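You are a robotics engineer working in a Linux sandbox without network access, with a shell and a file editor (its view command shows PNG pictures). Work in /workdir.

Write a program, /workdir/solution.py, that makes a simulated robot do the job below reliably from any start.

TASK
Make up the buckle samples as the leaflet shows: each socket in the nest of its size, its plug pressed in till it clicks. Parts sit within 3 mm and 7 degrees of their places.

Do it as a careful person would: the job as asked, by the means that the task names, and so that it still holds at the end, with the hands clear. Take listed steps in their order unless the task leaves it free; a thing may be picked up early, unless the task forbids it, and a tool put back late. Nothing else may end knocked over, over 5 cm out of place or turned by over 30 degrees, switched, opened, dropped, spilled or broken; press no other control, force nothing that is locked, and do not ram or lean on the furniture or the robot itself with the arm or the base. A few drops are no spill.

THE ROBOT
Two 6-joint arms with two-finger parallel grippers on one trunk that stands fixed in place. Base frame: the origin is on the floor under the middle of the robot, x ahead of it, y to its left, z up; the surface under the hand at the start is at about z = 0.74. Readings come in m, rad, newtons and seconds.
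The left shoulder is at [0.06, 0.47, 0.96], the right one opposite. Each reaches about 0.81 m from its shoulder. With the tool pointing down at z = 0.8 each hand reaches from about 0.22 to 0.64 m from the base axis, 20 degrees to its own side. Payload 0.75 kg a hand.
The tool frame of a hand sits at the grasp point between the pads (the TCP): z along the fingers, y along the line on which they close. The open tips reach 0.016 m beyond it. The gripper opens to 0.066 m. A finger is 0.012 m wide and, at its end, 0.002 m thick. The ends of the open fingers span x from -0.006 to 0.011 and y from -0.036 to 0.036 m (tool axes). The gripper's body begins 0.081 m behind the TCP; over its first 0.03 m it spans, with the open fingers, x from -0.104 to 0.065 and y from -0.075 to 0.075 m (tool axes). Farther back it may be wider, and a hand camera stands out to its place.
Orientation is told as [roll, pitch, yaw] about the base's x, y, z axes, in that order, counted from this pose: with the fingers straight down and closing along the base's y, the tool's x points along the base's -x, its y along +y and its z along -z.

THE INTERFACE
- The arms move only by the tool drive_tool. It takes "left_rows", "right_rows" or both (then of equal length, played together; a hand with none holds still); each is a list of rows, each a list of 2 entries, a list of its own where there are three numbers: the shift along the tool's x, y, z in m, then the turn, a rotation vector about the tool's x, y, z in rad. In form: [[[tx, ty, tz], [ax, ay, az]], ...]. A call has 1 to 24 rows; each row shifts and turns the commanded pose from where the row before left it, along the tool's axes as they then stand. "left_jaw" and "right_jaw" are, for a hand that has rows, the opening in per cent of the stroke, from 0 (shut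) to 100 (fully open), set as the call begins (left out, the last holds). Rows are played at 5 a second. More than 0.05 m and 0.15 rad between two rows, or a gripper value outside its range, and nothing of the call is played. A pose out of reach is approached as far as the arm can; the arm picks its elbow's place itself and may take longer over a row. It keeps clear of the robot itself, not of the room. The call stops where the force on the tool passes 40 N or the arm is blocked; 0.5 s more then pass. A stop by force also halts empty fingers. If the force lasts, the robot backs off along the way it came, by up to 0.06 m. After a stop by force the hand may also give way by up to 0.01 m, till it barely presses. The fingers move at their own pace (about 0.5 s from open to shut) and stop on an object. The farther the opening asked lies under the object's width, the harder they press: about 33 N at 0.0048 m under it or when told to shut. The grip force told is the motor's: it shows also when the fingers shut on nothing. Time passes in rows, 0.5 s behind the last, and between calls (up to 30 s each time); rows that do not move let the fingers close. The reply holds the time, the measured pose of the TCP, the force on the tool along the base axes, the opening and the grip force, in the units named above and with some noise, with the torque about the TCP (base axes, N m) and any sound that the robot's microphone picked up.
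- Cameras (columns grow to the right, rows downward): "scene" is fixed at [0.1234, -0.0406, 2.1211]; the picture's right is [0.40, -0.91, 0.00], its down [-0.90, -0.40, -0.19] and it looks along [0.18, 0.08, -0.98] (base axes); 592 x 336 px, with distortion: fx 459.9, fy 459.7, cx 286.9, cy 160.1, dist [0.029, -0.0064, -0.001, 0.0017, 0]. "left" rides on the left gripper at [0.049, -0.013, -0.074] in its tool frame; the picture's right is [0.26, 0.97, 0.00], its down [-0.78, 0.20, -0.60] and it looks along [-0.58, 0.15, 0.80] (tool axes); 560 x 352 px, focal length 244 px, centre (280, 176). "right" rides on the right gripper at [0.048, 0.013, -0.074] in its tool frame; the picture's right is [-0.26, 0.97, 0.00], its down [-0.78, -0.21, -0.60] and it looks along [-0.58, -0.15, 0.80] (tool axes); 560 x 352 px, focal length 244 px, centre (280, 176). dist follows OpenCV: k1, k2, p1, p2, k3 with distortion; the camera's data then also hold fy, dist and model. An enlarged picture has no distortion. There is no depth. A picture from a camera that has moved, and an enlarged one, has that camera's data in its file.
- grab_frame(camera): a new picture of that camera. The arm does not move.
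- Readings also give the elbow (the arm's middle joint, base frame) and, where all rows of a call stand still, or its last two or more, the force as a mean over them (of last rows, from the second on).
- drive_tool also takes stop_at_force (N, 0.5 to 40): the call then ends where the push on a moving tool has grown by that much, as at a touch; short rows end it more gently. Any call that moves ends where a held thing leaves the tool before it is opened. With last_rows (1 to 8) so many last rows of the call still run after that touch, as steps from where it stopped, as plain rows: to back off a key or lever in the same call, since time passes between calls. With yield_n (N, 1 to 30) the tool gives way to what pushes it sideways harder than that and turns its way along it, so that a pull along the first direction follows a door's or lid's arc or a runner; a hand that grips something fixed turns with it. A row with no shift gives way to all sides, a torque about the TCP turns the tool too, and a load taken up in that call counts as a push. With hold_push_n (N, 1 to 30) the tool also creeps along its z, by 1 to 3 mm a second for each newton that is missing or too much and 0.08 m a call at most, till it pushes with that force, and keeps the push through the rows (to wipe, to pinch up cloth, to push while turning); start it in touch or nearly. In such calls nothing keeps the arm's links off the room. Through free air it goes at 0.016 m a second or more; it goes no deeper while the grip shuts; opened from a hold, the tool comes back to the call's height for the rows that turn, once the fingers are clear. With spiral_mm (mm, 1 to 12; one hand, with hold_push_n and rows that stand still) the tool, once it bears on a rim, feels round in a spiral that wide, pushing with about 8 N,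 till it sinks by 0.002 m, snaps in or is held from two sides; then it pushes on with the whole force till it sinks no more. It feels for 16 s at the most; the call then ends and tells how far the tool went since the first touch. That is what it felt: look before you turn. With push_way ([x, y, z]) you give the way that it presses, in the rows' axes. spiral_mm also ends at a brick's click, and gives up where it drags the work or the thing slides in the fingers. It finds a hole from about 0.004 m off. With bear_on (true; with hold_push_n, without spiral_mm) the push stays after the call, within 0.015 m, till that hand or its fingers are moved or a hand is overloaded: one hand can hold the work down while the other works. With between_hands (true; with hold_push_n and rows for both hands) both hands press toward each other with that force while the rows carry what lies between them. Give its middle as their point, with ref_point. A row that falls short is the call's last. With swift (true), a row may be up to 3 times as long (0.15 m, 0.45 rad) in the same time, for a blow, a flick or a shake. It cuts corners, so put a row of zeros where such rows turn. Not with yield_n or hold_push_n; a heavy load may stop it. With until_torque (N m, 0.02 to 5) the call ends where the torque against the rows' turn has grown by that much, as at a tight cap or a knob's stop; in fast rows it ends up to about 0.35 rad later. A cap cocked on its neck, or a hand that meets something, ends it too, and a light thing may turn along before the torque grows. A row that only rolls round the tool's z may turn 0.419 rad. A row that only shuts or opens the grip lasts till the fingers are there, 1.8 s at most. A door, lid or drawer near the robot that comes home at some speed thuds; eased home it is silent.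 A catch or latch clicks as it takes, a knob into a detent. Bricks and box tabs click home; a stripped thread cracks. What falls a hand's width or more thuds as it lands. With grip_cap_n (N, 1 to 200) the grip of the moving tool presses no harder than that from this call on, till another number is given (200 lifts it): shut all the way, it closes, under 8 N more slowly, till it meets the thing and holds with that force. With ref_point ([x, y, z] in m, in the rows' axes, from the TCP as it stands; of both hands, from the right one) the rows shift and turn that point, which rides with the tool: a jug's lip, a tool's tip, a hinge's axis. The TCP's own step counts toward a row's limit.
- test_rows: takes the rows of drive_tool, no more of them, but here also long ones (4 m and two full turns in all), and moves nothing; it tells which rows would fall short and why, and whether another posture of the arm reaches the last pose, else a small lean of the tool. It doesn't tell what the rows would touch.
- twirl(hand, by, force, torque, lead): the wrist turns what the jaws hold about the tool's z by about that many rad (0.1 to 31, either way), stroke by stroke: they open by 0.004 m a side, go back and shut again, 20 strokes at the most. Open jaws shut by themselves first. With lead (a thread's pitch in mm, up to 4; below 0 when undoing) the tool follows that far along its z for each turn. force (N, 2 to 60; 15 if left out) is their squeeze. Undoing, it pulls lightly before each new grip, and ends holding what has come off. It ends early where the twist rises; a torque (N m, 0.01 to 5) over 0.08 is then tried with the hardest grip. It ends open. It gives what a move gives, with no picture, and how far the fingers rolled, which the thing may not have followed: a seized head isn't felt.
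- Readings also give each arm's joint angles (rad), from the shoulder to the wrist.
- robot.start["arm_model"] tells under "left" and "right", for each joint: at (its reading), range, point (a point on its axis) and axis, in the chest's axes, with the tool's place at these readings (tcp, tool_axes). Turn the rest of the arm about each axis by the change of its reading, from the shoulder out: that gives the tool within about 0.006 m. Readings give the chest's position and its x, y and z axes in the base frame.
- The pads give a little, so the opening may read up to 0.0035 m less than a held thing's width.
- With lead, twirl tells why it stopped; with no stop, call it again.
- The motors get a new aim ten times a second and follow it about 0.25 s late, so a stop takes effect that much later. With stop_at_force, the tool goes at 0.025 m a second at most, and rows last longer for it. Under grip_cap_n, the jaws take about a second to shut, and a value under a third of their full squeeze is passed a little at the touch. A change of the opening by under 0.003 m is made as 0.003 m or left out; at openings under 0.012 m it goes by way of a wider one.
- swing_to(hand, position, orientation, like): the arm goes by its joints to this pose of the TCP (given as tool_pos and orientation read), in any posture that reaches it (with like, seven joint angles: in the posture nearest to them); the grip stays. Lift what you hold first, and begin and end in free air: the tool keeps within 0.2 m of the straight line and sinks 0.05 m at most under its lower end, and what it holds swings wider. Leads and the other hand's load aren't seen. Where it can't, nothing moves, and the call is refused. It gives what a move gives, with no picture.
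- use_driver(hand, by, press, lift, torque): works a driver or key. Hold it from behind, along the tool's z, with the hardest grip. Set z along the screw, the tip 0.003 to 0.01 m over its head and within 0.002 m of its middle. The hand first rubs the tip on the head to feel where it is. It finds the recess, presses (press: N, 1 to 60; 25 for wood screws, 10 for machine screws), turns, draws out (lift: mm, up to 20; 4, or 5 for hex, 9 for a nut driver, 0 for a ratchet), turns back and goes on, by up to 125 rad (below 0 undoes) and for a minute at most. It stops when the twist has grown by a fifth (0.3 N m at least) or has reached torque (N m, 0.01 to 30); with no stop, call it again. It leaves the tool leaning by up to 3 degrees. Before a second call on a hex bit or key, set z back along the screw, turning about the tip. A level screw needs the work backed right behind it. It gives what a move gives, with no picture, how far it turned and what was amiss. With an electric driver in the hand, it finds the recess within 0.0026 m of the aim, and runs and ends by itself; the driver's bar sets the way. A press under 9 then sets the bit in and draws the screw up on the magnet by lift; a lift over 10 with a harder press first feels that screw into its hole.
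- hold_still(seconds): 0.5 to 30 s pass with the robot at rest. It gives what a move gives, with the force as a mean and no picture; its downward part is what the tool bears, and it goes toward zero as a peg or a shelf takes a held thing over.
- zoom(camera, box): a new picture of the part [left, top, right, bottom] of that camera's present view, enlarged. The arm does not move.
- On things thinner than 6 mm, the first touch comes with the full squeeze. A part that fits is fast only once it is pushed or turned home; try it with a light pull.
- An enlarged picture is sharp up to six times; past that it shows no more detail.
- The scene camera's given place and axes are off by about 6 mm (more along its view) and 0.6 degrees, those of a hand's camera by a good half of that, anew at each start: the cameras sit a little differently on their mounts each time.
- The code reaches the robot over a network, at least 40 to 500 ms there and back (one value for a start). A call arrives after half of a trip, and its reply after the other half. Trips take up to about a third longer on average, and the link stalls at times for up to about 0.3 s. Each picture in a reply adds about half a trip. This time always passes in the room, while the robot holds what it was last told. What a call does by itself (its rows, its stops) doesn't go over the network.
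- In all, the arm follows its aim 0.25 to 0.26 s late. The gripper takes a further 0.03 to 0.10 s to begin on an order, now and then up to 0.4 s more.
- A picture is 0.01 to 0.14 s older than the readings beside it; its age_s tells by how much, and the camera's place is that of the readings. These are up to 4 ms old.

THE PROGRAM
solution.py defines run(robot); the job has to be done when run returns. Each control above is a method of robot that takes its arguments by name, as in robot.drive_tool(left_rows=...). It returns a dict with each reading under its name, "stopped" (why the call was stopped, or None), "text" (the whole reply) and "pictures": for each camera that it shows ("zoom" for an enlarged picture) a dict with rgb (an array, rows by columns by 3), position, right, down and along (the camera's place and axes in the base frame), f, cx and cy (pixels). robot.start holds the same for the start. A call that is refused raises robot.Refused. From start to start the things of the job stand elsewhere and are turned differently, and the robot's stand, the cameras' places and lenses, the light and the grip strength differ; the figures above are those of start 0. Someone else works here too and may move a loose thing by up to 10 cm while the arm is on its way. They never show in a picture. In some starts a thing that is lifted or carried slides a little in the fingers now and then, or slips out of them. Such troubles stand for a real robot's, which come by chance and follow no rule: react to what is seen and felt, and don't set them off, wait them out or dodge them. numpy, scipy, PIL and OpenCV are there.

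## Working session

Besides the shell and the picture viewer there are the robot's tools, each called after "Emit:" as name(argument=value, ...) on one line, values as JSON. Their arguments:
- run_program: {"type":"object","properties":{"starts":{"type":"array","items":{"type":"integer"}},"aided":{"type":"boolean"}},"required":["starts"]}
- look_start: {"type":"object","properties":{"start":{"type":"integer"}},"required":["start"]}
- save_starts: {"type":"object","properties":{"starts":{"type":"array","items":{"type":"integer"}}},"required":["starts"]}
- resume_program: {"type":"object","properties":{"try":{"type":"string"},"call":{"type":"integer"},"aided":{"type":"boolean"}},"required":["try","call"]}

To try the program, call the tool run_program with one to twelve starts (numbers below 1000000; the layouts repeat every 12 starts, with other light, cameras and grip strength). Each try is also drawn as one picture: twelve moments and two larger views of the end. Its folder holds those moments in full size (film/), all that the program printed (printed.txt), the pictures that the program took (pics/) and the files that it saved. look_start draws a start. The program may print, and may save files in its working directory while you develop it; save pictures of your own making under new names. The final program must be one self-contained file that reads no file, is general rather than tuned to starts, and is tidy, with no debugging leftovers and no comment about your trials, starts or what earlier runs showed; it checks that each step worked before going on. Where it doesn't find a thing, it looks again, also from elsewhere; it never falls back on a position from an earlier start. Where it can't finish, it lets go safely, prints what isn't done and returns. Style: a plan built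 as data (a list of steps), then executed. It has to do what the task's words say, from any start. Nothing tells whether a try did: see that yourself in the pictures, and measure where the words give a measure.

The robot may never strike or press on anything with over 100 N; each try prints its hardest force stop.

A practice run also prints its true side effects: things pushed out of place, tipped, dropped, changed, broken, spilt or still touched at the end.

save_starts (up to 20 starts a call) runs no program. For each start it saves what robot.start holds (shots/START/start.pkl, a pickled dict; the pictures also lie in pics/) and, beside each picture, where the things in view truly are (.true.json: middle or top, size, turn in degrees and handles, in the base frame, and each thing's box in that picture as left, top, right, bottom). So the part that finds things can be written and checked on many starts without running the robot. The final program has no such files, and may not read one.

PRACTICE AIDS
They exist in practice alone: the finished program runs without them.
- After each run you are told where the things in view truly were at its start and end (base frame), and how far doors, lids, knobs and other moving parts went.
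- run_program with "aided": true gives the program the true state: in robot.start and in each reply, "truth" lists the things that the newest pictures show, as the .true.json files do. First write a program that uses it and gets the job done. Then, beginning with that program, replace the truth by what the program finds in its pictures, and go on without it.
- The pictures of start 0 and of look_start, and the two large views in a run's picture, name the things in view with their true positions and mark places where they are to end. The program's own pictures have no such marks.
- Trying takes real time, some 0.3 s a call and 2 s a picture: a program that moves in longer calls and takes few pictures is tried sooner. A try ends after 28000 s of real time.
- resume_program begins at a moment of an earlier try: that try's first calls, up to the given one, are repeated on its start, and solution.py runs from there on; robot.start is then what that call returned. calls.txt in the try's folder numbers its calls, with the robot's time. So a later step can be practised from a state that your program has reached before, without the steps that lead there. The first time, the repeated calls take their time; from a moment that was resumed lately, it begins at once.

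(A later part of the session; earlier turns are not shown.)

```bash
cd /workdir && ls && wc -l src/*.py && cat mk.sh tail.py
```

```text
__pycache__
build.sh
dev.py
e1.py
e10.py
e11.py
e2.py
e3.py
e4.py
e5.py
e6.py
e7.py
e8.py
e9.py
g.py
kin.py
m1.py
m2.py
m3.py
m4.py
m5.py
m6.py
m7.py
m8.py
m9.py
mk.sh
my
ortho.py
p1.py
p2.py
p3.py
pics
plot.py
pm.py
pm2.py
runs
sh.py
sheet.py
shots
solution.py
src
start0
t1.py
t2.py
t3.py
t4.py
t5.py
t6.py
t7.py
tail.py
x.py
x2.py
   88 src/a_geom.py
  178 src/b_shapes.py
  194 src/c_fit.py
  180 src/d_arm.py
  101 src/e_world.py
  223 src/f_plan.py
   82 src/g_travel.py
  205 src/h_survey.py
  400 src/i_job.py
 1651 total
#!/bin/bash
# mk.sh -> dev solution (with logging); mk.sh final -> final solution
cd /workdir
if [ "$1" = final ]; then cat src/*.py > solution.py
else ( echo "import os; os.environ['OMP_NUM_THREADS']=os.environ['OPENBLAS_NUM_THREADS']='1'"; cat src/*.py tail.py $1 ) > solution.py; fi
python3 -m pyflakes solution.py 2>/dev/null | head; python3 -c "import ast;ast.parse(open('solution.py').read())"


# ==== DEV LOGGING (not part of the final program)
import pickle as _pk, time as _tm
_LOG=open('log.txt','w',buffering=1); _N=[0]; _C=[0]; _T0=_tm.time(); _B=[None]
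def _fmt(s): return '[%s | %s]'%(' '.join('%.1f'%v for v in s[:3]*1000),' '.join('%.1f'%v for v in s[3:]/DEG))
def _log(*a): print('c%d'%_C[0],*a,file=_LOG)
def _overlay(view,items,covers=()):
    im=view.rgb.copy()
    for i,(shape,T) in enumerate(items):
        ids=visible_edges(shape,T,view,covers,MM)
        for p in view.project(apply(T,shape.points[ids]))[0]:
            cv2.circle(im,tuple(int(v) for v in np.round(p*8)),5,[(255,255,0),(255,0,255),(0,255,0),(0,255,255)][i%4],-1,cv2.LINE_8,3)
    return im
def _name(shape):
    b=_B[0]
    return next((t.name for t in [b.fixture,*b.parts.values()] if t.shape is shape),'fingers') if b else '?'
_depth=[0]
def _spy(fn,tag):
    def f(shape,views,*a,**k):
        _depth[0]+=1
        try: r=fn(shape,views,*a,**k)
        finally: _depth[0]-=1
        if not _depth[0] and not isinstance(views[0],Overview):
            prior,cov,covers=(a[0],a[1],a[2] if len(a)>2 else ()) if tag=='search' else (a[1],a[2],a[3])
            _N[0]+=1; n=_name(shape); v=views[0]; who=sys._getframe(1).f_code.co_name
            cv2.imwrite('v%03d_%s.jpg'%(_N[0],n.replace(' ','_')),_overlay(v,[(shape,r.pose)],covers)[:,:,::-1],[cv2.IMWRITE_JPEG_QUALITY,92])
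            _pk.dump(dict(png=cv2.imencode('.png',v.rgb)[1],f=v.f,centre=v.centre,T=v.T,name=n,prior=prior,cov=cov,covers=covers,fit=r.pose,who=who),open('v%03d.pkl'%_N[0],'wb'))
            _log('   v%d'%_N[0],who,tag,n,'%.2f'%r.score,r.count,_fmt(pose_step(inv(prior)@r.pose)))
        return r
    return f
import sys
search_pose=_spy(search_pose,'search'); fit_pose=_spy(fit_pose,'fit')
def _pd(arm,t):
    q=arm.inverse(t); return '[%d %s q %s]'%(round(np.degrees(np.arccos(np.clip(-t[2,2],-1,1)))),'lo' if t[2,0]<0 else 'hi',' '.join('%.2f'%v for v in q[1:]))
def _wrap(cls,name,before=None,after=None):
    fn=getattr(cls,name,None)
    if not fn: return
    def f(self,*a,**k):
        if before: before(self,*a,**k)
        t=_tm.process_time()
        try: r=fn(self,*a,**k)
        except Exception as e:
            if cls is Bench: _log('!!',name,type(e).__name__,str(e)[:200])
            raise
        if after: after(self,r,_tm.process_time()-t,*a,**k)
        return r
    setattr(cls,name,f)
def _picked(pl,p,t):
    if not p.arm: return _log('PICK',pl.part.name,'none t%.1f'%t)
    G=p.grasp.pose; ax=int(np.argmax(np.abs(G[:3,1])))
    _log('PICK',pl.part.name,p.arm.hand,'EFZ'[ax],'skew%d op+%d'%(round(np.degrees(np.arccos(min(1,abs(G[ax,1]))))),round((p.opening-p.grasp.width)*1000)),_pd(p.arm,pl.part.pose@G),
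         _pd(p.arm,pl.ending(p.arm,G,p.grasp.width)[1]@G) if p.grasp.final else 'fetch','c%.1f t%.1f'%(p.cost,t),'at',pl.part.centre.round(3),'up',int(np.argmax(np.abs(pl.part.pose[2,:3]))))
_wrap(Planner,'pick',after=_picked)
def _stock(b,r,t,view):
    _N[0]+=1; cv2.imwrite('v%03d_top.jpg'%_N[0],_overlay(view,[(x.shape,x.pose) for x in b.things])[:,:,::-1])
    _log('v%d stock t%.1f'%(_N[0],t),'missing',[x.name for x in [*b.holders,*b.parts.values()] if x.pose is None])
_wrap(Bench,'take_stock',after=_stock)
_wrap(Bench,'__init__',before=lambda b,*a:_B.__setitem__(0,b))
_wrap(Bench,'calibrate',after=lambda b,*a:_log('offsets',[(x.offsets*1000).round().tolist() for x in b.arms],b.fixture.centre.round(4)))
for _n in ('take','set_down','insert','recover','let_go','seat','drag','press_home','seek','confirm','clear_way','inspect'):
    _wrap(Bench,_n,before=lambda b,*a,_n=_n,**k:_log('--',_n,*[x for x in a if isinstance(x,str)],'real %d cpu %d'%(_tm.time()-_T0,_tm.process_time())))
_wrap(Arm,'set_jaws',after=lambda a,r,t,o,*x:_log('  jaws %.1f -> %.1f, %.0f N'%(o*1e3,a.opening*1e3,a.reply[a.hand+'_grasp_force'])))
def _homed(a,r,t,goal,point,*x): _log('  home_in',r,_fmt(pose_step(inv(goal@point)@a.tool@point)))
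_wrap(Arm,'home_in',after=_homed)
def _followed(a,r,t,path,**k):
    if k.get('forces') is not None:
        fr=sys._getframe(2); m=fr.f_locals.get('miss')
        _log('  forced',np.reshape(k['forces'],(-1,3))[-1].round(1),'miss',(m()*1e3).round(1) if callable(m) else a.tool[:3,3].round(4),'read',a.reply[a.hand+'_ft_force'],'CLICK' if a.clicked else '')
_wrap(Arm,'follow',after=_followed)
class _Robot:
    def __init__(s,r): s.r=r; s.start=r.start; s.Refused=r.Refused
    def __getattr__(s,n):
        def f(**k):
            _C[0]+=1; r=getattr(s.r,n)(**k)
            if 'heard' in r['text']: _log('  HEARD',r['text'].split('heard')[1][:60].replace('\n',' '))
            if r.get('stopped'): _log('  STOPPED',r['stopped'])
            return r
        return f
_run=run
def run(robot):
    _run(_Robot(robot)); _log('END real %d cpu %d'%(_tm.time()-_T0,_tm.process_time()))
```

```bash
cd /workdir && cat src/a_geom.py src/b_shapes.py src/c_fit.py
```

```text
"""Make up five side-release buckle samples on their fixture, in the leaflet's order."""
from collections import namedtuple
from contextlib import suppress
from functools import lru_cache
from itertools import product

import cv2
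import numpy as np
from scipy.spatial import ConvexHull
from scipy.spatial.transform import Rotation

MM = 1e-3
DEG = np.pi / 180
TABLE_Z = 0.74
UP = np.array([0.0, 0.0, 1.0])
HANDS = ("left", "right")


# ------------------------------------------------------------------ poses

def rot(axis, angle):
    """Rotation about the x, y or z axis (0, 1, 2); angle may be an array."""
    c, s = np.cos(angle), np.sin(angle)
    i, j = (axis + 1) % 3, (axis + 2) % 3
    R = np.zeros(np.shape(angle) + (3, 3))
    R[..., axis, axis] = 1
    R[..., i, i] = R[..., j, j] = c
    R[..., j, i], R[..., i, j] = s, -s
    return R


def pose(R=None, p=(0, 0, 0)):
    T = np.eye(4)
    T[:3, 3] = p
    if R is not None:
        T[:3, :3] = R
    return T


def inv(T):
    return np.linalg.inv(T)


def apply(T, points):
    return np.asarray(points) @ T[:3, :3].T + T[:3, 3]


def shifted(T, offset):
    """The pose (or stack of poses) moved along the outer frame's axes."""
    T = np.array(T)
    T[..., :3, 3] += offset
    return T


def step_pose(step):
    """Pose from a shift and a rotation vector."""
    return pose(Rotation.from_rotvec(step[3:]).as_matrix(), step[:3])


def pose_step(T):
    return np.r_[T[:3, 3], Rotation.from_matrix(T[:3, :3]).as_rotvec()]


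def gap(A, B):
    """Distance and angle between two poses."""
    step = pose_step(inv(A) @ B)
    return np.linalg.norm(step[:3]), np.linalg.norm(step[3:])


def blend(A, B, share):
    return A @ step_pose(share * pose_step(inv(A) @ B))


def adjoint(T):
    """Turns a small step in T's own axes into the same step of the outer frame."""
    A = np.zeros((6, 6))
    A[:3, :3] = A[3:, 3:] = T[:3, :3]
    A[:3, 3:] = np.cross(T[:3, 3], T[:3, :3].T).T
    return A


def spread(shift_mm, turn_deg):
    """Covariance of a pose step from its standard deviations."""
    return np.diag(np.r_[np.ones(3) * shift_mm * MM, np.ones(3) * turn_deg * DEG] ** 2)


def unit(v):
    return v / np.linalg.norm(v, axis=-1, keepdims=True)


# ------------------------------------------------------------------ shapes (drawn in mm)

def box_corners(xs, ys, zs):
    return np.array(list(product(xs, ys, zs)), float)


def rectangle(x0, x1, y0, y1):
    return [(x0, y0), (x1, y0), (x1, y1), (x0, y1)]


def arc(cx, cy, rx, ry, a0, a1, n):
    return [(cx + rx * np.cos(a), cy + ry * np.sin(a)) for a in np.linspace(a0, a1, n) * DEG]


def mirrored(half):
    """Closed outline from its right half, given from bottom to top."""
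    return list(half) + [(-x, y) for x, y in half[::-1]]


class Shape:
    """Points on a thing's edges, for fitting it to pictures, and convex solids that hide them."""

    def __init__(self, size, spacing, sharing=0.8):
        self.size = np.array(size) * MM
        self.spacing, self.sharing = spacing, sharing
        self.hulls, self.rows = [], []

    def edge(self, a, b, n1, n2, sharp=True, radius=0.0):
        """A straight edge between two faces; a smooth one shows only as a silhouette.
        The points of a long edge share its errors, so each of them weighs less."""
        a, b = np.array(a, float), np.array(b, float)
        count = max(1, round(np.linalg.norm(b - a) / self.spacing))
        for share in (np.arange(count) + 0.5) / count:
            self.rows.append(np.r_[(a + share * (b - a)) * MM, unit(b - a), n1, n2, sharp,
                                   radius * MM, min(1.0, (12 / count) ** self.sharing)])

    def marking(self, outline, axis, level, side):
        """An outline on the face that looks along the y or z axis, to the given side."""
        normal = np.eye(3)[axis] * side
        points = np.insert(np.array(outline, float), axis, level, axis=1)
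        for a, b in zip(points, np.roll(points, -1, axis=0)):
            self.edge(a, b, normal, normal)

    def prism(self, outline, axis, levels, radius=0.0):
        """Edges of an anticlockwise outline drawn out along the y or z axis."""
        flat = np.array(outline, float)
        along = unit(np.roll(flat, -1, axis=0) - flat)
        normals = np.insert(along[:, ::-1] * [1, -1], axis, 0, axis=1)
        way = np.eye(3)[axis]
        for i, normal in enumerate(normals):
            a, b = (np.insert(flat[k % len(flat)], axis, 0) for k in (i, i + 1))
            for side, level in zip((-1, 1), levels):
                self.edge(a + way * level, b + way * level, normal, way * side, True, radius)
            before = normals[i - 1]
            sharp = before @ normal < 0.5
            self.edge(a + way * levels[0], a + way * levels[1], before, normal, sharp, radius * sharp)

    def slab(self, outline, half_thickness):
        """A convex solid from an outline in x and z."""
        self.hulls.append([(x, y, z) for x, z in outline for y in (-half_thickness, half_thickness)])

    def done(self):
        rows = np.array(self.rows)
        self.points, self.tangents, self.n1, self.n2 = (rows[:, i:i + 3] for i in (0, 3, 6, 9))
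        self.sharp, self.radii, self.weights = rows[:, 12] > 0, rows[:, 13:14], rows[:, 14]
        self.hulls = [np.array(hull) * MM for hull in self.hulls]
        self.solids = [np.unique(ConvexHull(hull).equations.round(7), axis=0) for hull in self.hulls]
        self.corners = box_corners(*zip(-self.size / 2, self.size / 2))
        return self


WEBBING = {"white": 20, "red": 25, "blue": 32, "green": 38, "black": 50}
FIXTURE_SIZE = (328.7, 64.85, 22.0)
NEST_LINE, NEST_DEPTH, NEST_PLAY = 8.4, 12.0, 0.68
HEAD = 23.0


def width_of(colour):
    return WEBBING[colour] + 10.0


def thickness_of(colour):
    return 9.25 + 0.08 * WEBBING[colour]


def nest_centres():
    """Distance of each nest from the middle of the fixture, along it."""
    ends = np.cumsum([width_of(colour) + 19 for colour in WEBBING]) - 164.5
    return {colour: end - width_of(colour) / 2 for colour, end in zip(WEBBING, ends)}


def socket_shape(colour):
    """x across, y through the faces, z towards the mouth."""
    web = WEBBING[colour]
    x, y, z = width_of(colour) / 2, thickness_of(colour) / 2, 16 + 0.2 * web
    shape = Shape((2 * x, 2 * y, 2 * z), 1.0)
    notch = arc(x, 4.5, 5.35, z - 13.66, 270, 90, 9)
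    half = arc(x - 2.9, 2.9 - z, 2.9, 2.9, -90, 0, 4) + notch + [(x, z)]
    shape.prism(mirrored(half), 1, (-y, y), 0.52)
    for side in (-1, 1):
        shape.marking(rectangle(-web / 2, web / 2, 4.0 - z, 8.8 - z), 1, side * y, side)
    shape.marking(rectangle(2.05 - x, x - 2.05, 2.2 - y, y - 2.2), 2, z, 1)
    for piece in [half[:5], half[-2:]] + [notch[i:i + 3:2] for i in range(0, 8, 2)]:
        shape.slab(mirrored(piece), y)
    return shape.done()


def plug_shape(colour):
    """x across, y through the faces, z from the prongs to the head."""
    web = WEBBING[colour]
    x, y, z = width_of(colour) / 2, thickness_of(colour) / 2, 19.5 + 0.2 * web
    neck = z - HEAD
    shape = Shape((2 * x, 2 * y, 2 * z), 1.0)
    head = mirrored([(x, neck)] + arc(x - 4, z - 4, 4, 4, 0, 90, 5))
    shape.prism(head, 1, (-y, y), 0.27)
    shape.slab(head, y)
    for side, top in product((-1, 1), (4.35, 11.9)):
        shape.marking(rectangle(-web / 2, web / 2, z - top - 3.8, z - top), 1, side * y, side)
    guide = mirrored([(0.6, -z), (2.85, 2.7 - z), (2.85, neck - 0.5)])
    latch = [(x - 5.6, -z), (x - 2.8, 2.7 - z), (x - 0.65, neck - 12.7), (x - 0.65, neck - 10.8),
             (x - 2.85, neck - 10.8), (x - 2.85, neck - 0.5), (x - 5.0, neck - 0.5), (x - 7.9, 2.7 - z)]
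    for outline in (guide, latch, [(-a, b) for a, b in latch[::-1]]):
        shape.prism(outline, 1, (2.7 - y, y - 2.7))
    shape.slab(guide, y - 2.7)
    for side, piece in product((-1, 1), (latch[:4] + latch[7:], latch[4:])):
        shape.slab([(side * a, b) for a, b in piece], y - 2.7)
    return shape.done()


def block_shape(size, pockets):
    """A block with rectangles (middle x, middle y, length, breadth) in its top."""
    x, y, z = np.array(size) / 2
    shape = Shape(size, 1.5, 0.4)
    shape.prism(rectangle(-x, x, -y, y), 2, (-z, z))
    shape.slab(rectangle(-x, x, -z, z), y)
    for u, v, length, breadth in pockets:
        shape.marking(rectangle(u - length / 2, u + length / 2, v - breadth / 2, v + breadth / 2), 2, z, 1)
    return shape.done()


def fixture_shape():
    """x from the smallest nest to the largest, y from the labels to the nests."""
    nests = [(u, NEST_LINE, width_of(colour) + NEST_PLAY, thickness_of(colour) + NEST_PLAY)
             for colour, u in nest_centres().items()]
    labels = [(u, NEST_LINE - 28.8, 36.0, 14.0) for u in nest_centres().values()]
    return block_shape(FIXTURE_SIZE, nests + labels)


def holder_shape(kind):
    """x along the row of pockets."""
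    height, breadth = (36, 7.4) if kind == "plug" else (16, 12.8)
    return block_shape((240, 84, height), [(u, 0, breadth, 34) for u in range(-96, 97, 48)])


def finger_corner(side, near, outer, back, opening):
    """A point on a finger's edge, so far back from its tip, in the tool's axes."""
    x = 7.8 + 0.205 * back if near else -2.0 - 0.362 * back
    y = opening / 2 + (2.2 + 0.425 * back if outer else 0.1 * back)
    return np.array([x, side * y, 16.0 - back])


def fingers_shape(opening):
    shape = Shape((1, 1, 1), 1.5)
    for side in (-1, 1):
        across = [unit(np.array([-1, 0, 0.362])), unit(np.array([1, 0, 0.205]))]
        faces = [unit(np.array([0, -side, -0.1])), unit(np.array([0, side, 0.425]))]
        for near, outer in product((0, 1), (0, 1)):
            ends = [finger_corner(side, near, outer, back, opening) for back in (0, 36)]
            shape.edge(*ends, across[near], faces[outer], False)
        for outer in (0, 1):
            ends = [finger_corner(side, near, outer, 0, opening) for near in (0, 1)]
            shape.edge(*ends, faces[outer], UP, False)
        shape.hulls.append([finger_corner(side, *corner, opening) for corner in product((0, 1), (0, 1), (0, 54))])
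        shape.hulls.append([(x, side * (opening / 2 + y), z) for y in (5.5, 27.5) for x, z in
                            ((19, -36), (26, -43), (29, -50), (25, -58), (-27, -58), (-21, -36))])
    return shape.done()


# ------------------------------------------------------------------ fitting shapes to pictures

Fit = namedtuple("Fit", "pose cov score count")


def camera_pose(picture):
    U, _, V = np.linalg.svd(np.array([picture[k] for k in ("right", "down", "along")]).T)
    return pose(U @ V, picture["position"])


class View:
    """A picture without distortion, taken from a pose given in any chosen frame."""

    def __init__(self, picture, T):
        self.rgb = picture["rgb"]
        self.f = picture["f"]
        self.centre = np.array([picture["cx"], picture["cy"]]) - 0.5
        self.size = np.array(self.rgb.shape[1::-1])
        self.T = T
        self.smooth = cv2.GaussianBlur(self.rgb.astype(np.float32), (0, 0), 0.8)

    def project(self, points):
        local = (np.asarray(points) - self.T[:3, 3]) @ self.T[:3, :3]
        depth = np.maximum(local[..., 2], 1e-3)
        return self.centre + self.f * local[..., :2] / depth[..., None], depth

    def ray(self, pixels):
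        flat = (np.asarray(pixels) - self.centre) / self.f
        return np.insert(flat, 2, 1.0, axis=-1) @ self.T[:3, :3].T

    def contains(self, pixels, border=3):
        return np.all((pixels >= border) & (pixels <= self.size - 1 - border), axis=-1)


def sample(image, pixels):
    pixels = pixels.astype(np.float32)
    return cv2.remap(image, pixels[..., 0], pixels[..., 1], cv2.INTER_LINEAR,
                     borderMode=cv2.BORDER_REPLICATE)


def hidden(points, eye, solids, grow):
    """Which points have one of the convex solids, grown by so much, between them and the eye."""
    out = np.zeros(len(points), bool)
    for planes in solids:
        height = points @ planes[:, :3].T + planes[:, 3] - grow
        rate = (eye - points) @ planes[:, :3].T
        rate[np.abs(rate) < 1e-12] = 1e-12
        share = -height / rate
        enter = np.where(rate < 0, share, 0).max(axis=1).clip(0)
        leave = np.where(rate > 0, share, 1).min(axis=1).clip(None, 1)
        out |= enter < leave
    return out


def placed(solids, T):
    return [planes @ inv(T) for planes in solids]


def visible_edges(shape, T, view, covers, grow):
    """Indices of the shape's edge points that the view shows."""
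    eye = apply(inv(T), view.T[:3, 3])
    sight = unit(eye - shape.points)
    a, b = np.sum(sight * shape.n1, axis=1), np.sum(sight * shape.n2, axis=1)
    facing = (np.maximum(a, b) > 0.06) & (shape.sharp | (np.minimum(a, b) <= 0.06))
    points = apply(T, shape.points)
    pixels, depth = view.project(points)
    ids = np.flatnonzero(facing & view.contains(pixels) & (depth > 0.02))
    ids = ids[~hidden(shape.points[ids], eye, shape.solids, -0.35 * MM)]
    return ids[~hidden(points[ids], view.T[:3, 3], covers, grow)]


def rounded_points(shape, ids, eye):
    """Where rounded edges seem to lie from an eye in the shape's axes."""
    n1, n2, sight = shape.n1[ids], shape.n2[ids], eye - shape.points[ids]
    middle = unit(n1 + n2)
    rim = unit(np.cross(shape.tangents[ids], sight))
    rim *= np.sign(np.sum(rim * middle, axis=1, keepdims=True))
    both = np.minimum(np.sum(sight * n1, axis=1), np.sum(sight * n2, axis=1))[:, None] > 0
    axis = (n1 + n2) / (1 + np.sum(n1 * n2, axis=1, keepdims=True)).clip(0.5)
    return shape.points[ids] + shape.radii[ids] * (np.where(both, middle, rim) - axis)


def edge_lines(shape, T, view, ids):
    """Pixels and normals of edge points, and how far a step of the pose moves them along these."""
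    local = inv(view.T) @ T
    points = apply(local, rounded_points(shape, ids, inv(local)[:3, 3]))
    tangents = shape.tangents[ids] @ local[:3, :3].T
    flat = points[:, :2] / points[:, 2:]
    along = unit(tangents[:, :2] - flat * tangents[:, 2:] + 1e-9)
    normals = along[:, ::-1] * [1, -1]
    pull = np.c_[normals, -np.sum(normals * flat, axis=1)] * view.f / points[:, 2:] @ local[:3, :3]
    return view.centre + view.f * flat, normals, np.c_[pull, np.cross(shape.points[ids], pull)]


def find_edges(view, pixels, normals, reach):
    """Offset and strength of the likeliest edge along each normal, about reach pixels away."""
    span = int(np.ceil(2.5 * reach)) + 2
    offsets = np.arange(-span, span + 1.0)
    line = pixels[:, None] + offsets[:, None] * normals[:, None]
    along = (normals[:, ::-1] * [1, -1])[:, None]
    profile = sum(sample(view.smooth, line + k * along) for k in (-2, -1, 0, 1, 2)) / 5
    slope = np.linalg.norm(profile[:, 2:] - profile[:, :-2], axis=2) / 2
    before, here, after = slope[:, :-2], slope[:, 1:-1], slope[:, 2:]
    contrast = here / (profile[:, 2:-2].mean(axis=2) + 25)
    strength = contrast ** 2 / (contrast ** 2 + 0.035 ** 2) * ((here >= before) & (here > after))
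    best = np.argmax(strength * contrast ** 0.25 * np.exp(-0.5 * (offsets[2:-2] / reach) ** 2), axis=1)
    at = np.arange(len(best)), best
    bend = np.minimum(before[at] - 2 * here[at] + after[at], -1e-6)
    return offsets[2:-2][best] + np.clip(0.5 * (before[at] - after[at]) / bend, -0.5, 0.5), strength[at]


def fit_pose(shape, views, start, prior, cov, covers=(), reaches=(6, 4, 3, 2, 1.5, 1.5), grow=MM):
    """Pull the shape's edges onto the pictures' edges; prior and cov hold what is known before."""
    T, known = start, inv(cov)
    information, score, count = known, 0.0, 0
    for reach in reaches:
        lines = []
        for view in views:
            ids = visible_edges(shape, T, view, covers, grow)
            if len(ids):
                pixels, normals, J = edge_lines(shape, T, view, ids)
                lines.append((J, shape.weights[ids], *find_edges(view, pixels, normals, reach)))
        if not lines:
            return Fit(T, cov, 0.0, 0)
        J, share, offset, strength = (np.concatenate(column) for column in zip(*lines))
        drift = pose_step(inv(prior) @ T)
        step = np.zeros(6)
        for scale in (1.5, 0.8, 0.5, 0.4):
            weight = share * strength / (1 + ((offset - J @ step) / (scale * reach)) ** 2) ** 2 / reach ** 2
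            information = known + (J.T * weight) @ J
            step = np.linalg.solve(information, (J.T * weight) @ offset - known @ drift)
        T = T @ step_pose(step)
        score = np.average(strength * np.exp(-0.5 * ((offset - J @ step) / 1.2) ** 2), weights=share)
        count = len(J)
    return Fit(T, inv(information), score, count)


def edge_directions(view, shrink):
    """Edge strength times the cosine and sine of twice its direction, in a smaller picture."""
    small = cv2.resize(view.smooth, None, fx=1 / shrink, fy=1 / shrink, interpolation=cv2.INTER_AREA)
    dx, dy = (cv2.Sobel(small, cv2.CV_32F, 1 - k, k) / 8 for k in (0, 1))
    xx, yy, xy = (np.sum(a * b, axis=2) for a, b in ((dx, dx), (dy, dy), (dx, dy)))
    level = xx + yy + (0.05 * (small.mean(axis=2) + 25)) ** 2
    return cv2.GaussianBlur(np.dstack([(xx - yy) / level, 2 * xy / level]), (0, 0), 0.8)


def slid_poses(shape, T, view, covers, directions, shrink, radius):
    """The pose slid across the picture to where the shape's edges match best, with their merit."""
    ids = visible_edges(shape, T, view, covers, 0.0)
    if len(ids) < 20:
        return []
    pixels, normals, _ = edge_lines(shape, T, view, ids[::1 + len(ids) // 200])
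    wanted = np.c_[normals[:, 0] ** 2 - normals[:, 1] ** 2, 2 * normals[:, 0] * normals[:, 1]]
    cells = np.round((pixels + 0.5) / shrink - 0.5).astype(int)
    padded = np.pad(directions, ((radius + 1,) * 2, (radius + 1,) * 2, (0, 0)))
    merit = sum(padded[v + 1:v + 2 * radius + 2, u + 1:u + 2 * radius + 2] @ way
                for (u, v), way in zip(cells, wanted)) / len(cells)
    peaks = np.argwhere(merit >= cv2.dilate(merit, np.ones((5, 5))))
    depth = np.median(view.project(apply(T, shape.points[ids]))[1])
    out = []
    for peak in sorted(peaks, key=lambda at: -merit[tuple(at)])[:3]:
        slide = view.T[:3, :2] @ (peak[::-1] - radius) * shrink * depth / view.f
        out.append((merit[tuple(peak)], shifted(T, slide)))
    return out


def search_pose(shape, views, prior, cov, covers=(), tries=16, keep=5, merit=None):
    """Fit a shape whose pose is known only roughly; the first view is the one searched."""
    view, shrink = views[0], 3
    directions = edge_directions(view, shrink)
    ids = visible_edges(shape, prior, view, (), 0.0)
    if not len(ids):
        return Fit(prior, cov, 0.0, 0)
    J = edge_lines(shape, prior, view, ids)[2]
    radius = int(np.clip(3.5 * np.sqrt(np.median(np.sum(J @ cov * J, axis=1))) / shrink, 2, 50))
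    steps = np.random.default_rng(0).multivariate_normal(np.zeros(6), cov, tries)
    steps[0] = 0
    found = [item for step in steps
             for item in slid_poses(shape, prior @ step_pose(step), view, covers, directions, shrink, radius)]
    starts = [prior]
    for _, T in sorted(found, key=lambda item: -item[0]):
        if len(starts) <= 2 * keep and (len(starts) <= keep or all(gap(T, U)[0] > 5 * MM for U in starts)):
            starts.append(T)
    fits = [fit_pose(shape, views, T, prior, cov, covers) for T in starts]
    most = max(1, *(fit.count for fit in fits))

    def worth(fit):
        drift = pose_step(inv(prior) @ fit.pose)
        seen = np.sqrt(min(1.0, 1.5 * fit.count / most))
        return fit.score * seen * (merit(fit) if merit else 1) - 0.002 * drift @ np.linalg.solve(cov, drift)

    return max(fits, key=worth)
```

```bash
cd /workdir && cat src/d_arm.py src/e_world.py src/g_travel.py
```

```text
# ------------------------------------------------------------------ the arms

UPPER_ARM, FOREARM, WRIST, BEND = 0.30585, 0.3, 0.19976, 0.1959
JOINT_LOW = np.array([-3.0, -1.7, 0.2, -3.0, 0.12, -3.0])
JOINT_HIGH = np.array([3.0, 1.2217, 3.0, 3.0, 2.15, 3.0])
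SAG = np.array([0.0, 0.020, 0.011, 0.0, 0.0, 0.0])
SLACK = np.array([0.004, 0.012, 0.007, 0.002, 0.002, 0.002])
STIFFNESS = np.array([84.0, 262.0, 228.0, 58.0, 106.0, 40.0])
TRUST = np.array([0.7, 0.7, 0.7, 0.4, 0.4, 0.4])
TOOL_DOWN = np.diag([-1.0, 1.0, -1.0])
FULL_OPENING = 66 * MM
PAD = np.array([2.9, 0.0, 16.0]) * MM


class Setback(Exception):
    """A step did not work as planned."""


class Arm:
    """One arm: its kinematics, what it was last told and what it last reported."""

    def __init__(self, robot, hand):
        self.robot, self.hand = robot, hand
        self.side = 1.0 if hand == "right" else -1.0
        self.signs = np.array([self.side, 1, 1, self.side, 1, self.side])
        self.shoulder = np.add(robot.start["chest position"], robot.start["arm_model"][hand]["point"][1]).round(3)
        self.offsets = np.zeros(6)
        self.held, self.clicked = None, False
        self.read(robot.start)
        self.command = self.joints.copy()
        self.mount = inv(self.forward(self.joints)) @ camera_pose(robot.start["pictures"][hand])
        self.focus = robot.start["pictures"][hand]["f"]

    @property
    def angles(self):
        """The best guess of the true joint angles."""
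        return self.joints + self.offsets

    @property
    def tool(self):
        return self.forward(self.angles)

    def links(self, q):
        """Elbow, wrist and the frames behind each joint, for joint angles or a stack of them."""
        q = np.moveaxis(np.asarray(q, float), -1, 0)
        turret = rot(2, q[0])
        forearm = turret @ rot(1, q[1] + q[2])
        rolled = forearm @ rot(2, q[3])
        elbow = self.shoulder + UPPER_ARM * (turret @ rot(1, q[1] + BEND))[..., 2]
        return elbow, elbow + FOREARM * forearm[..., 2], (turret, forearm, rolled, rolled @ rot(1, q[4]) @ rot(2, q[5]))

    def forward(self, q):
        _, wrist, frames = self.links(q)
        T = np.zeros(wrist.shape[:-1] + (4, 4))
        T[..., :3, :3], T[..., :3, 3], T[..., 3, 3] = frames[3], wrist + WRIST * frames[3][..., 2], 1
        return T

    def inverse(self, T):
        """Joint angles for a tool pose or a stack of them; not a number where it is out of reach."""
        wrist = T[..., :3, 3] - WRIST * T[..., :3, 2] - self.shoulder
        out = np.hypot(wrist[..., 0], wrist[..., 1])
        cosine = (np.sum(wrist ** 2, axis=-1) - UPPER_ARM ** 2 - FOREARM ** 2) / (2 * UPPER_ARM * FOREARM)
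        fold = np.arccos(np.where(np.abs(cosine) <= 1, cosine, np.nan))
        pitch = np.arctan2(out, wrist[..., 2]) - np.arctan2(FOREARM * np.sin(fold), UPPER_ARM + FOREARM * np.cos(fold))
        turn = np.arctan2(wrist[..., 1], wrist[..., 0])
        M = np.swapaxes(rot(2, turn) @ rot(1, pitch + fold), -1, -2) @ T[..., :3, :3]
        return np.stack([turn, pitch - BEND, fold + BEND, np.arctan2(M[..., 1, 2], M[..., 0, 2]),
                         np.arccos(np.clip(M[..., 2, 2], -1, 1)), np.arctan2(M[..., 2, 1], -M[..., 2, 0])], axis=-1)

    def jacobian(self, q):
        """Steps of the tool, in its own axes, for steps of the joints."""
        elbow, wrist, (turret, forearm, rolled, tool) = self.links(q)
        axes = np.array([UP, turret[:, 1], turret[:, 1], forearm[:, 2], rolled[:, 1], tool[:, 2]])
        levers = wrist + WRIST * tool[:, 2] - np.array([self.shoulder, self.shoulder, elbow, wrist, wrist, wrist])
        return np.c_[np.cross(axes, levers) @ tool, axes @ tool].T

    def read(self, reply):
        """Take in a reply; the joint angles are refined with the finer reading of the tool's pose."""
        self.reply = reply
        self.clicked |= any(sound in reply["text"].partition("heard")[2] for sound in ("snap", "click"))
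        self.opening = reply[self.hand + "_grip_width"]
        q = np.delete(reply[self.hand + "_joint angles"], 2) * self.signs
        turn = Rotation.from_euler("xyz", reply[self.hand + "_orientation"]).as_matrix()
        miss = pose_step(inv(self.forward(q)) @ pose(turn @ TOOL_DOWN, reply[self.hand + "_tool_pos"]))
        J, weight = self.jacobian(q), np.array([25, 25, 25, 1, 1, 1])
        self.joints = q + np.linalg.solve(np.eye(6) + (J.T * weight) @ J, (J.T * weight) @ miss)

    def allows(self, angles):
        with np.errstate(invalid="ignore"):
            q = angles - self.offsets
            return np.all((q >= JOINT_LOW) & (q <= JOINT_HIGH), axis=-1)

    def play(self, commands, **options):
        """Send joint commands as rows."""
        if not np.all(np.isfinite(commands)):
            raise Setback(f"the {self.hand} arm cannot reach so far")
        for first in range(0, len(commands), 24):
            poses = self.forward(np.vstack([self.command, commands[first:first + 24]]))
            steps = [pose_step(inv(A) @ B) for A, B in zip(poses, poses[1:])]
            rows = [[step[:3].tolist(), step[3:].tolist()] for step in steps]
            self.read(self.robot.drive_tool(**{self.hand + "_rows": rows}, **options))
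            self.command = np.array(commands[first:first + 24][-1])
            if self.reply["stopped"]:
                self.command = self.joints.copy()
                raise Setback(f"the {self.hand} arm was stopped: {self.reply['stopped']}")

    def give(self, force):
        """How far the joints give way when the pads push with a force along the base axes."""
        local = np.asarray(force) @ self.tool[:3, :3]
        return np.concatenate([local, np.cross(PAD, local)], axis=-1) @ self.jacobian(self.angles) / STIFFNESS

    def follow(self, path, free=True, forces=None, **options):
        """Move through joint angles, pushing with a force in each. Each joint is led by its friction;
        in free air the arm's rest shows where its command really lies."""
        path = np.vstack([self.angles, path]) - self.offsets
        commands, way = [], np.zeros(6)
        for before, after in zip(path, path[1:]):
            way = np.where(np.abs(after - before) > 1e-4, np.clip((after - before) / 0.001, -1, 1), way)
            lead = np.where(way != 0, way * SLACK, np.clip(self.command + SAG - path[0], -1.5 * SLACK, 1.5 * SLACK))
            commands.append(after - SAG + lead)
        if forces is not None:
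            commands, free = commands + self.give(forces), False
        commands = list(np.minimum(commands, JOINT_HIGH + 0.015))
        self.play(commands + commands[-1:], **options)
        if free:
            middle = self.joints - SAG
            sure = (np.abs(self.joints - path[0]) > 0.003) & (np.abs(way) == 1)
            told = np.where(sure, middle + way * SLACK, np.clip(self.command, middle - 1.3 * SLACK, middle + 1.3 * SLACK))
            self.command = self.command + TRUST * (told - self.command)

    def line(self, goals, step):
        """Joint angles along straight lines through tool poses."""
        poses = [self.tool]
        for goal in goals:
            distance, angle = gap(poses[-1], goal)
            count = int(max(distance / step, angle / 0.06)) + 1
            poses += [blend(poses[-1], goal, (k + 1) / count) for k in range(count)]
        path = self.inverse(np.array(poses[1:]))
        if not np.all(np.abs(np.diff(np.vstack([self.angles, path]), axis=0)) < 0.6):
            raise Setback(f"the {self.hand} arm cannot reach so far")
        return path

    def glide(self, *goals, step=8 * MM, **options):
        self.follow(self.line(goals, step), **options)

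    def home_in(self, goal, point, limits, tries=5):
        """Correct the tool until a point of it lies within limits along the axes of a frame on it."""
        for _ in range(tries):
            miss = pose_step(inv(goal @ point) @ self.tool @ point)
            if np.all(np.abs(miss) <= limits):
                return True
            self.glide(goal)
        return False

    def jaws(self, opening):
        """The option that sets the jaws as a move begins."""
        return {self.hand + "_jaw": float(np.clip(100 * opening / FULL_OPENING, 0, 100))}

    def set_jaws(self, opening, rows=3):
        self.play([self.command] * rows, **self.jaws(opening))

    def ease(self, force):
        """Take back a push, but for a small force."""
        rest = self.joints - SAG + self.give(force)
        self.play([self.command + share * (rest - self.command) for share in (0.25, 0.5, 0.75, 1)])

    def swing(self, q):
        """Go to joint angles by an absolute command."""
        T = self.forward(q)
        self.read(self.robot.swing_to(
            hand=self.hand, position=T[:3, 3].tolist(), like=np.insert(q * self.signs, 2, 0).tolist(),
            orientation=Rotation.from_matrix(T[:3, :3] @ TOOL_DOWN).as_euler("xyz").tolist()))
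        self.command = np.array(q)

    def look(self, box):
        """An enlarged picture from the hand's camera, placed in the tool's axes."""
        reply = self.robot.zoom(camera=self.hand, box=[int(v) for v in box])
        return View(reply["pictures"]["zoom"], self.mount)


# ------------------------------------------------------------------ things, and what the hands' cameras tell about them

OFFSET_SPREAD = np.array([0.012, 0.012, 0.015, 0.04, 0.02, 0.05])
HAND_PICTURE = np.array([560, 352])


class Thing:
    """Something on the table, with its pose and the covariance of that pose in its own axes."""

    def __init__(self, name, shape):
        self.name, self.shape = name, shape
        self.colour, self.kind = name.split()[0], name.split()[-1]
        self.pose, self.doubt = None, None

    @property
    def centre(self):
        return self.pose[:3, 3]

    def box(self, frame):
        """The thing's bounding box as a solid in the axes of a frame."""
        half = self.shape.size / 2
        return np.c_[np.vstack([np.eye(3), -np.eye(3)]), -np.r_[half, half]] @ inv(self.pose) @ frame


def doubt_about(T, frame, shift_mm, turn_deg):
    """Covariance of a pose in its own axes, when it may shift and turn so much about a frame."""
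    back = adjoint(inv(T) @ frame)
    return back @ spread(shift_mm, turn_deg) @ back.T


def level_doubt(T, shift_mm, turn_deg, height_mm=0.3, tilt_deg=0.1):
    """Covariance of the pose of a thing that rests on something level."""
    return doubt_about(T, pose(p=T[:3, 3]), [shift_mm, shift_mm, height_mm], [tilt_deg, tilt_deg, turn_deg])


class Grip(namedtuple("Grip", "part pose grasp")):
    """A part in a hand: its pose in the tool's axes, and the grasp that was meant."""


class Surveyor:
    """Learns the errors of the arms' joint readings, and the fixture's pose, from what the hands see."""

    def __init__(self, arms, fixture):
        self.arms, self.fixture = list(arms), fixture
        self.cov = np.diag(np.r_[OFFSET_SPREAD, OFFSET_SPREAD, np.zeros(6)] ** 2)
        self.cov[12:, 12:] = fixture.doubt
        self.last = {arm: arm.joints for arm in self.arms}

    def leverage(self, arm, angles, thing):
        """Where the thing should be in the tool's axes, how that depends on the unknowns, and its covariance."""
        first = 6 * self.arms.index(arm)
        seen = inv(arm.forward(angles)) @ thing.pose
        back = adjoint(inv(seen))
        H = np.zeros((6, 18))
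        H[:, first:first + 6] = -back @ arm.jacobian(angles)
        own = thing.doubt
        if thing is self.fixture:
            H[:, 12:], own = np.eye(6), 0
        return seen, H, H @ self.cov @ H.T + back @ spread(0.7, 0.25) @ back.T + own

    def expect(self, arm, thing):
        """The same for the arm as it stands; its errors wander a little as it moves."""
        own = 6 * self.arms.index(arm) + np.arange(6)
        self.cov[own, own] += min(1.0, np.linalg.norm(arm.joints - self.last[arm])) * 0.002 ** 2
        self.last[arm] = arm.joints
        return self.leverage(arm, arm.angles, thing)

    def pin_fixture(self):
        """From here on everything is reckoned from the fixture as it now stands."""
        self.cov = self.cov - self.cov[:, 12:] @ np.linalg.solve(self.cov[12:, 12:], self.cov[12:])

    def learn(self, expected, fit):
        seen, H, S = expected
        gain = self.cov @ H.T @ inv(S)
        step = gain @ pose_step(inv(seen) @ fit.pose)
        self.cov = self.cov - gain @ (S - fit.cov) @ gain.T
        for k, arm in enumerate(self.arms):
            arm.offsets = arm.offsets + step[6 * k:6 * k + 6]
        self.fixture.pose = self.fixture.pose @ step_pose(step[12:])


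def picture_box(arm, points, border):
    """The part of the hand camera's picture that holds points given in the tool's axes."""
    local = apply(inv(arm.mount), points)
    depth = np.maximum(local[:, 2:], 0.03)
    pixels, extra = HAND_PICTURE / 2 + arm.focus * local[:, :2] / depth, arm.focus * border / depth
    low, high = (pixels - extra).min(axis=0), (pixels + extra).max(axis=0)
    half = HAND_PICTURE / 2 * np.clip(np.max((high - low) / HAND_PICTURE), 0.2, 1)
    middle = np.clip((low + high) / 2, half, HAND_PICTURE - half)
    return np.r_[middle - half, middle + half].round()


def calibrate_mount(arm):
    """Find where the camera really sits by fitting the open fingers to its picture."""
    view = arm.look([140, 70, 420, 246])
    fit = search_pose(fingers_shape(arm.opening / MM), [view], np.eye(4), spread(3.5, 0.35))
    if fit.score > 0.7:
        arm.mount = inv(fit.pose) @ arm.mount
    return fit.score


# ------------------------------------------------------------------ getting about

SAFE_Z = 0.836


def outline_of(arm, coarse):
    """Points on the hand and on what it holds, with the room that each should have."""
    points, room = hand_points(round(arm.opening, 3), coarse)
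    if arm.held:
        skin = apply(arm.held.pose, box_skin(np.outer(arm.held.part.shape.size / MM, (-0.5, 0.5)), 15) * MM)
        points, room = np.vstack([points, skin]), np.r_[room, np.full(len(skin), MM)]
    return points, room


def raised(arm, T):
    """A pose above T, drawn in towards the shoulder as far as need be, with the hand over all loose things."""
    rise = max(0.0, SAFE_Z - lowest(T, outline_of(arm, True)[0]))
    inward = unit((arm.shoulder - T[:3, 3]) * [1, 1, 0])
    for share in (0, 0.15, 0.3, 0.6, 1.0):
        above = shifted(T, rise * (UP + share * inward))
        if arm.inverse(above)[2] > min(0.55, arm.inverse(T)[2]) - 1e-6:
            break
    return above


def arch(arm, start, end):
    """Joint angles from one posture to another, lifted wherever the hand would dip."""
    points = outline_of(arm, True)[0]
    count = int(max(np.abs(end - start).max() / 0.11, gap(arm.forward(start), arm.forward(end))[0] / 0.03,
                    np.abs(end - start)[[0, 3, 5]].sum() / 0.13, np.abs(end - start)[[1, 2, 4]].sum() / 0.13)) + 2
    path = start + np.outer(np.arange(1, count + 1) / count, end - start)
    for _ in range(3):
        poses = arm.forward(path)
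        reach = np.linalg.norm(poses[:, :2, 3] - arm.shoulder[:2], axis=1)
        path[:-1, 1] -= ((SAFE_Z - lowest(poses, points)).clip(0) / reach.clip(0.25))[:-1]
    return path


def home_angles(arm):
    return np.array([arm.side * 1.57, -0.5, 2.0, 0, 1.64, 0])


def travel(arm, end, things, **options):
    """Go over the top of everything to a posture that lies high enough itself."""
    if not np.all(np.isfinite(end)):
        raise Setback(f"the {arm.hand} arm cannot reach so far")
    if lowest(arm.tool, outline_of(arm, True)[0]) < SAFE_Z - 0.008:
        arm.glide(raised(arm, arm.tool), step=0.015)
    start = arm.angles
    middle = np.array([(start[0] + end[0]) / 2, 0.2, 1.7, (start[3] + end[3]) / 2, 1.2, (start[5] + end[5]) / 2])
    paths = [arch(arm, start, end), np.vstack([arch(arm, start, middle), arch(arm, middle, end)])]
    tall = [thing for thing in things if thing.pose is not None and thing.kind == "leaflet"]
    points, room = outline_of(arm, False)
    arm.follow(max(paths, key=lambda path: min(0.01, room_left(arm.forward(path), points, room, tall))), **options)


def sees(arm, tools, point):
    """Whether the hand's camera has a point well inside its picture."""
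    local = (inv(tools @ arm.mount) @ np.append(point, 1))[..., :3]
    return np.all(np.abs(local[..., :2]) * arm.focus < (HAND_PICTURE / 2 - 45) * local[..., 2:], axis=-1)


def lookout(arm, tool, point, things):
    """A high pose from which the camera sees a point and the hand can come down to a tool pose."""
    points, room = outline_of(arm, False)
    upright = np.cross(tool[:3, 2], -UP)
    found = []
    for share, back in product((0, 0.2, 0.4, 0.6, 0.8), (0.0, 0.02, 0.04, 0.06, 0.09, 0.12)):
        turn = Rotation.from_rotvec(share * upright).as_matrix()
        T = pose(turn, point - turn @ point) @ tool @ pose(p=(0, 0, -back))
        T = shifted(T, UP * max(0.0, SAFE_Z - lowest(T, points)))
        way = np.array([blend(T, tool, k / 5) for k in range(6)])
        q = arm.inverse(way)
        if np.all(arm.allows(q)) and np.abs(np.diff(q, axis=0)).max() < 0.5:
            distance, angle = gap(T, tool)
            found.append((distance + 0.1 * angle + (not sees(arm, T, point)) + 0.3 * max(0, 0.4 - q[:, 4].min())
                          + 0.3 * max(0, 0.55 - q[0, 2]), way))
    found.sort(key=lambda item: item[0])
    clear = (way[0] for _, way in found if room_left(way[:-1], points, room, things) > 0)
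    return next(clear, raised(arm, tool))
```

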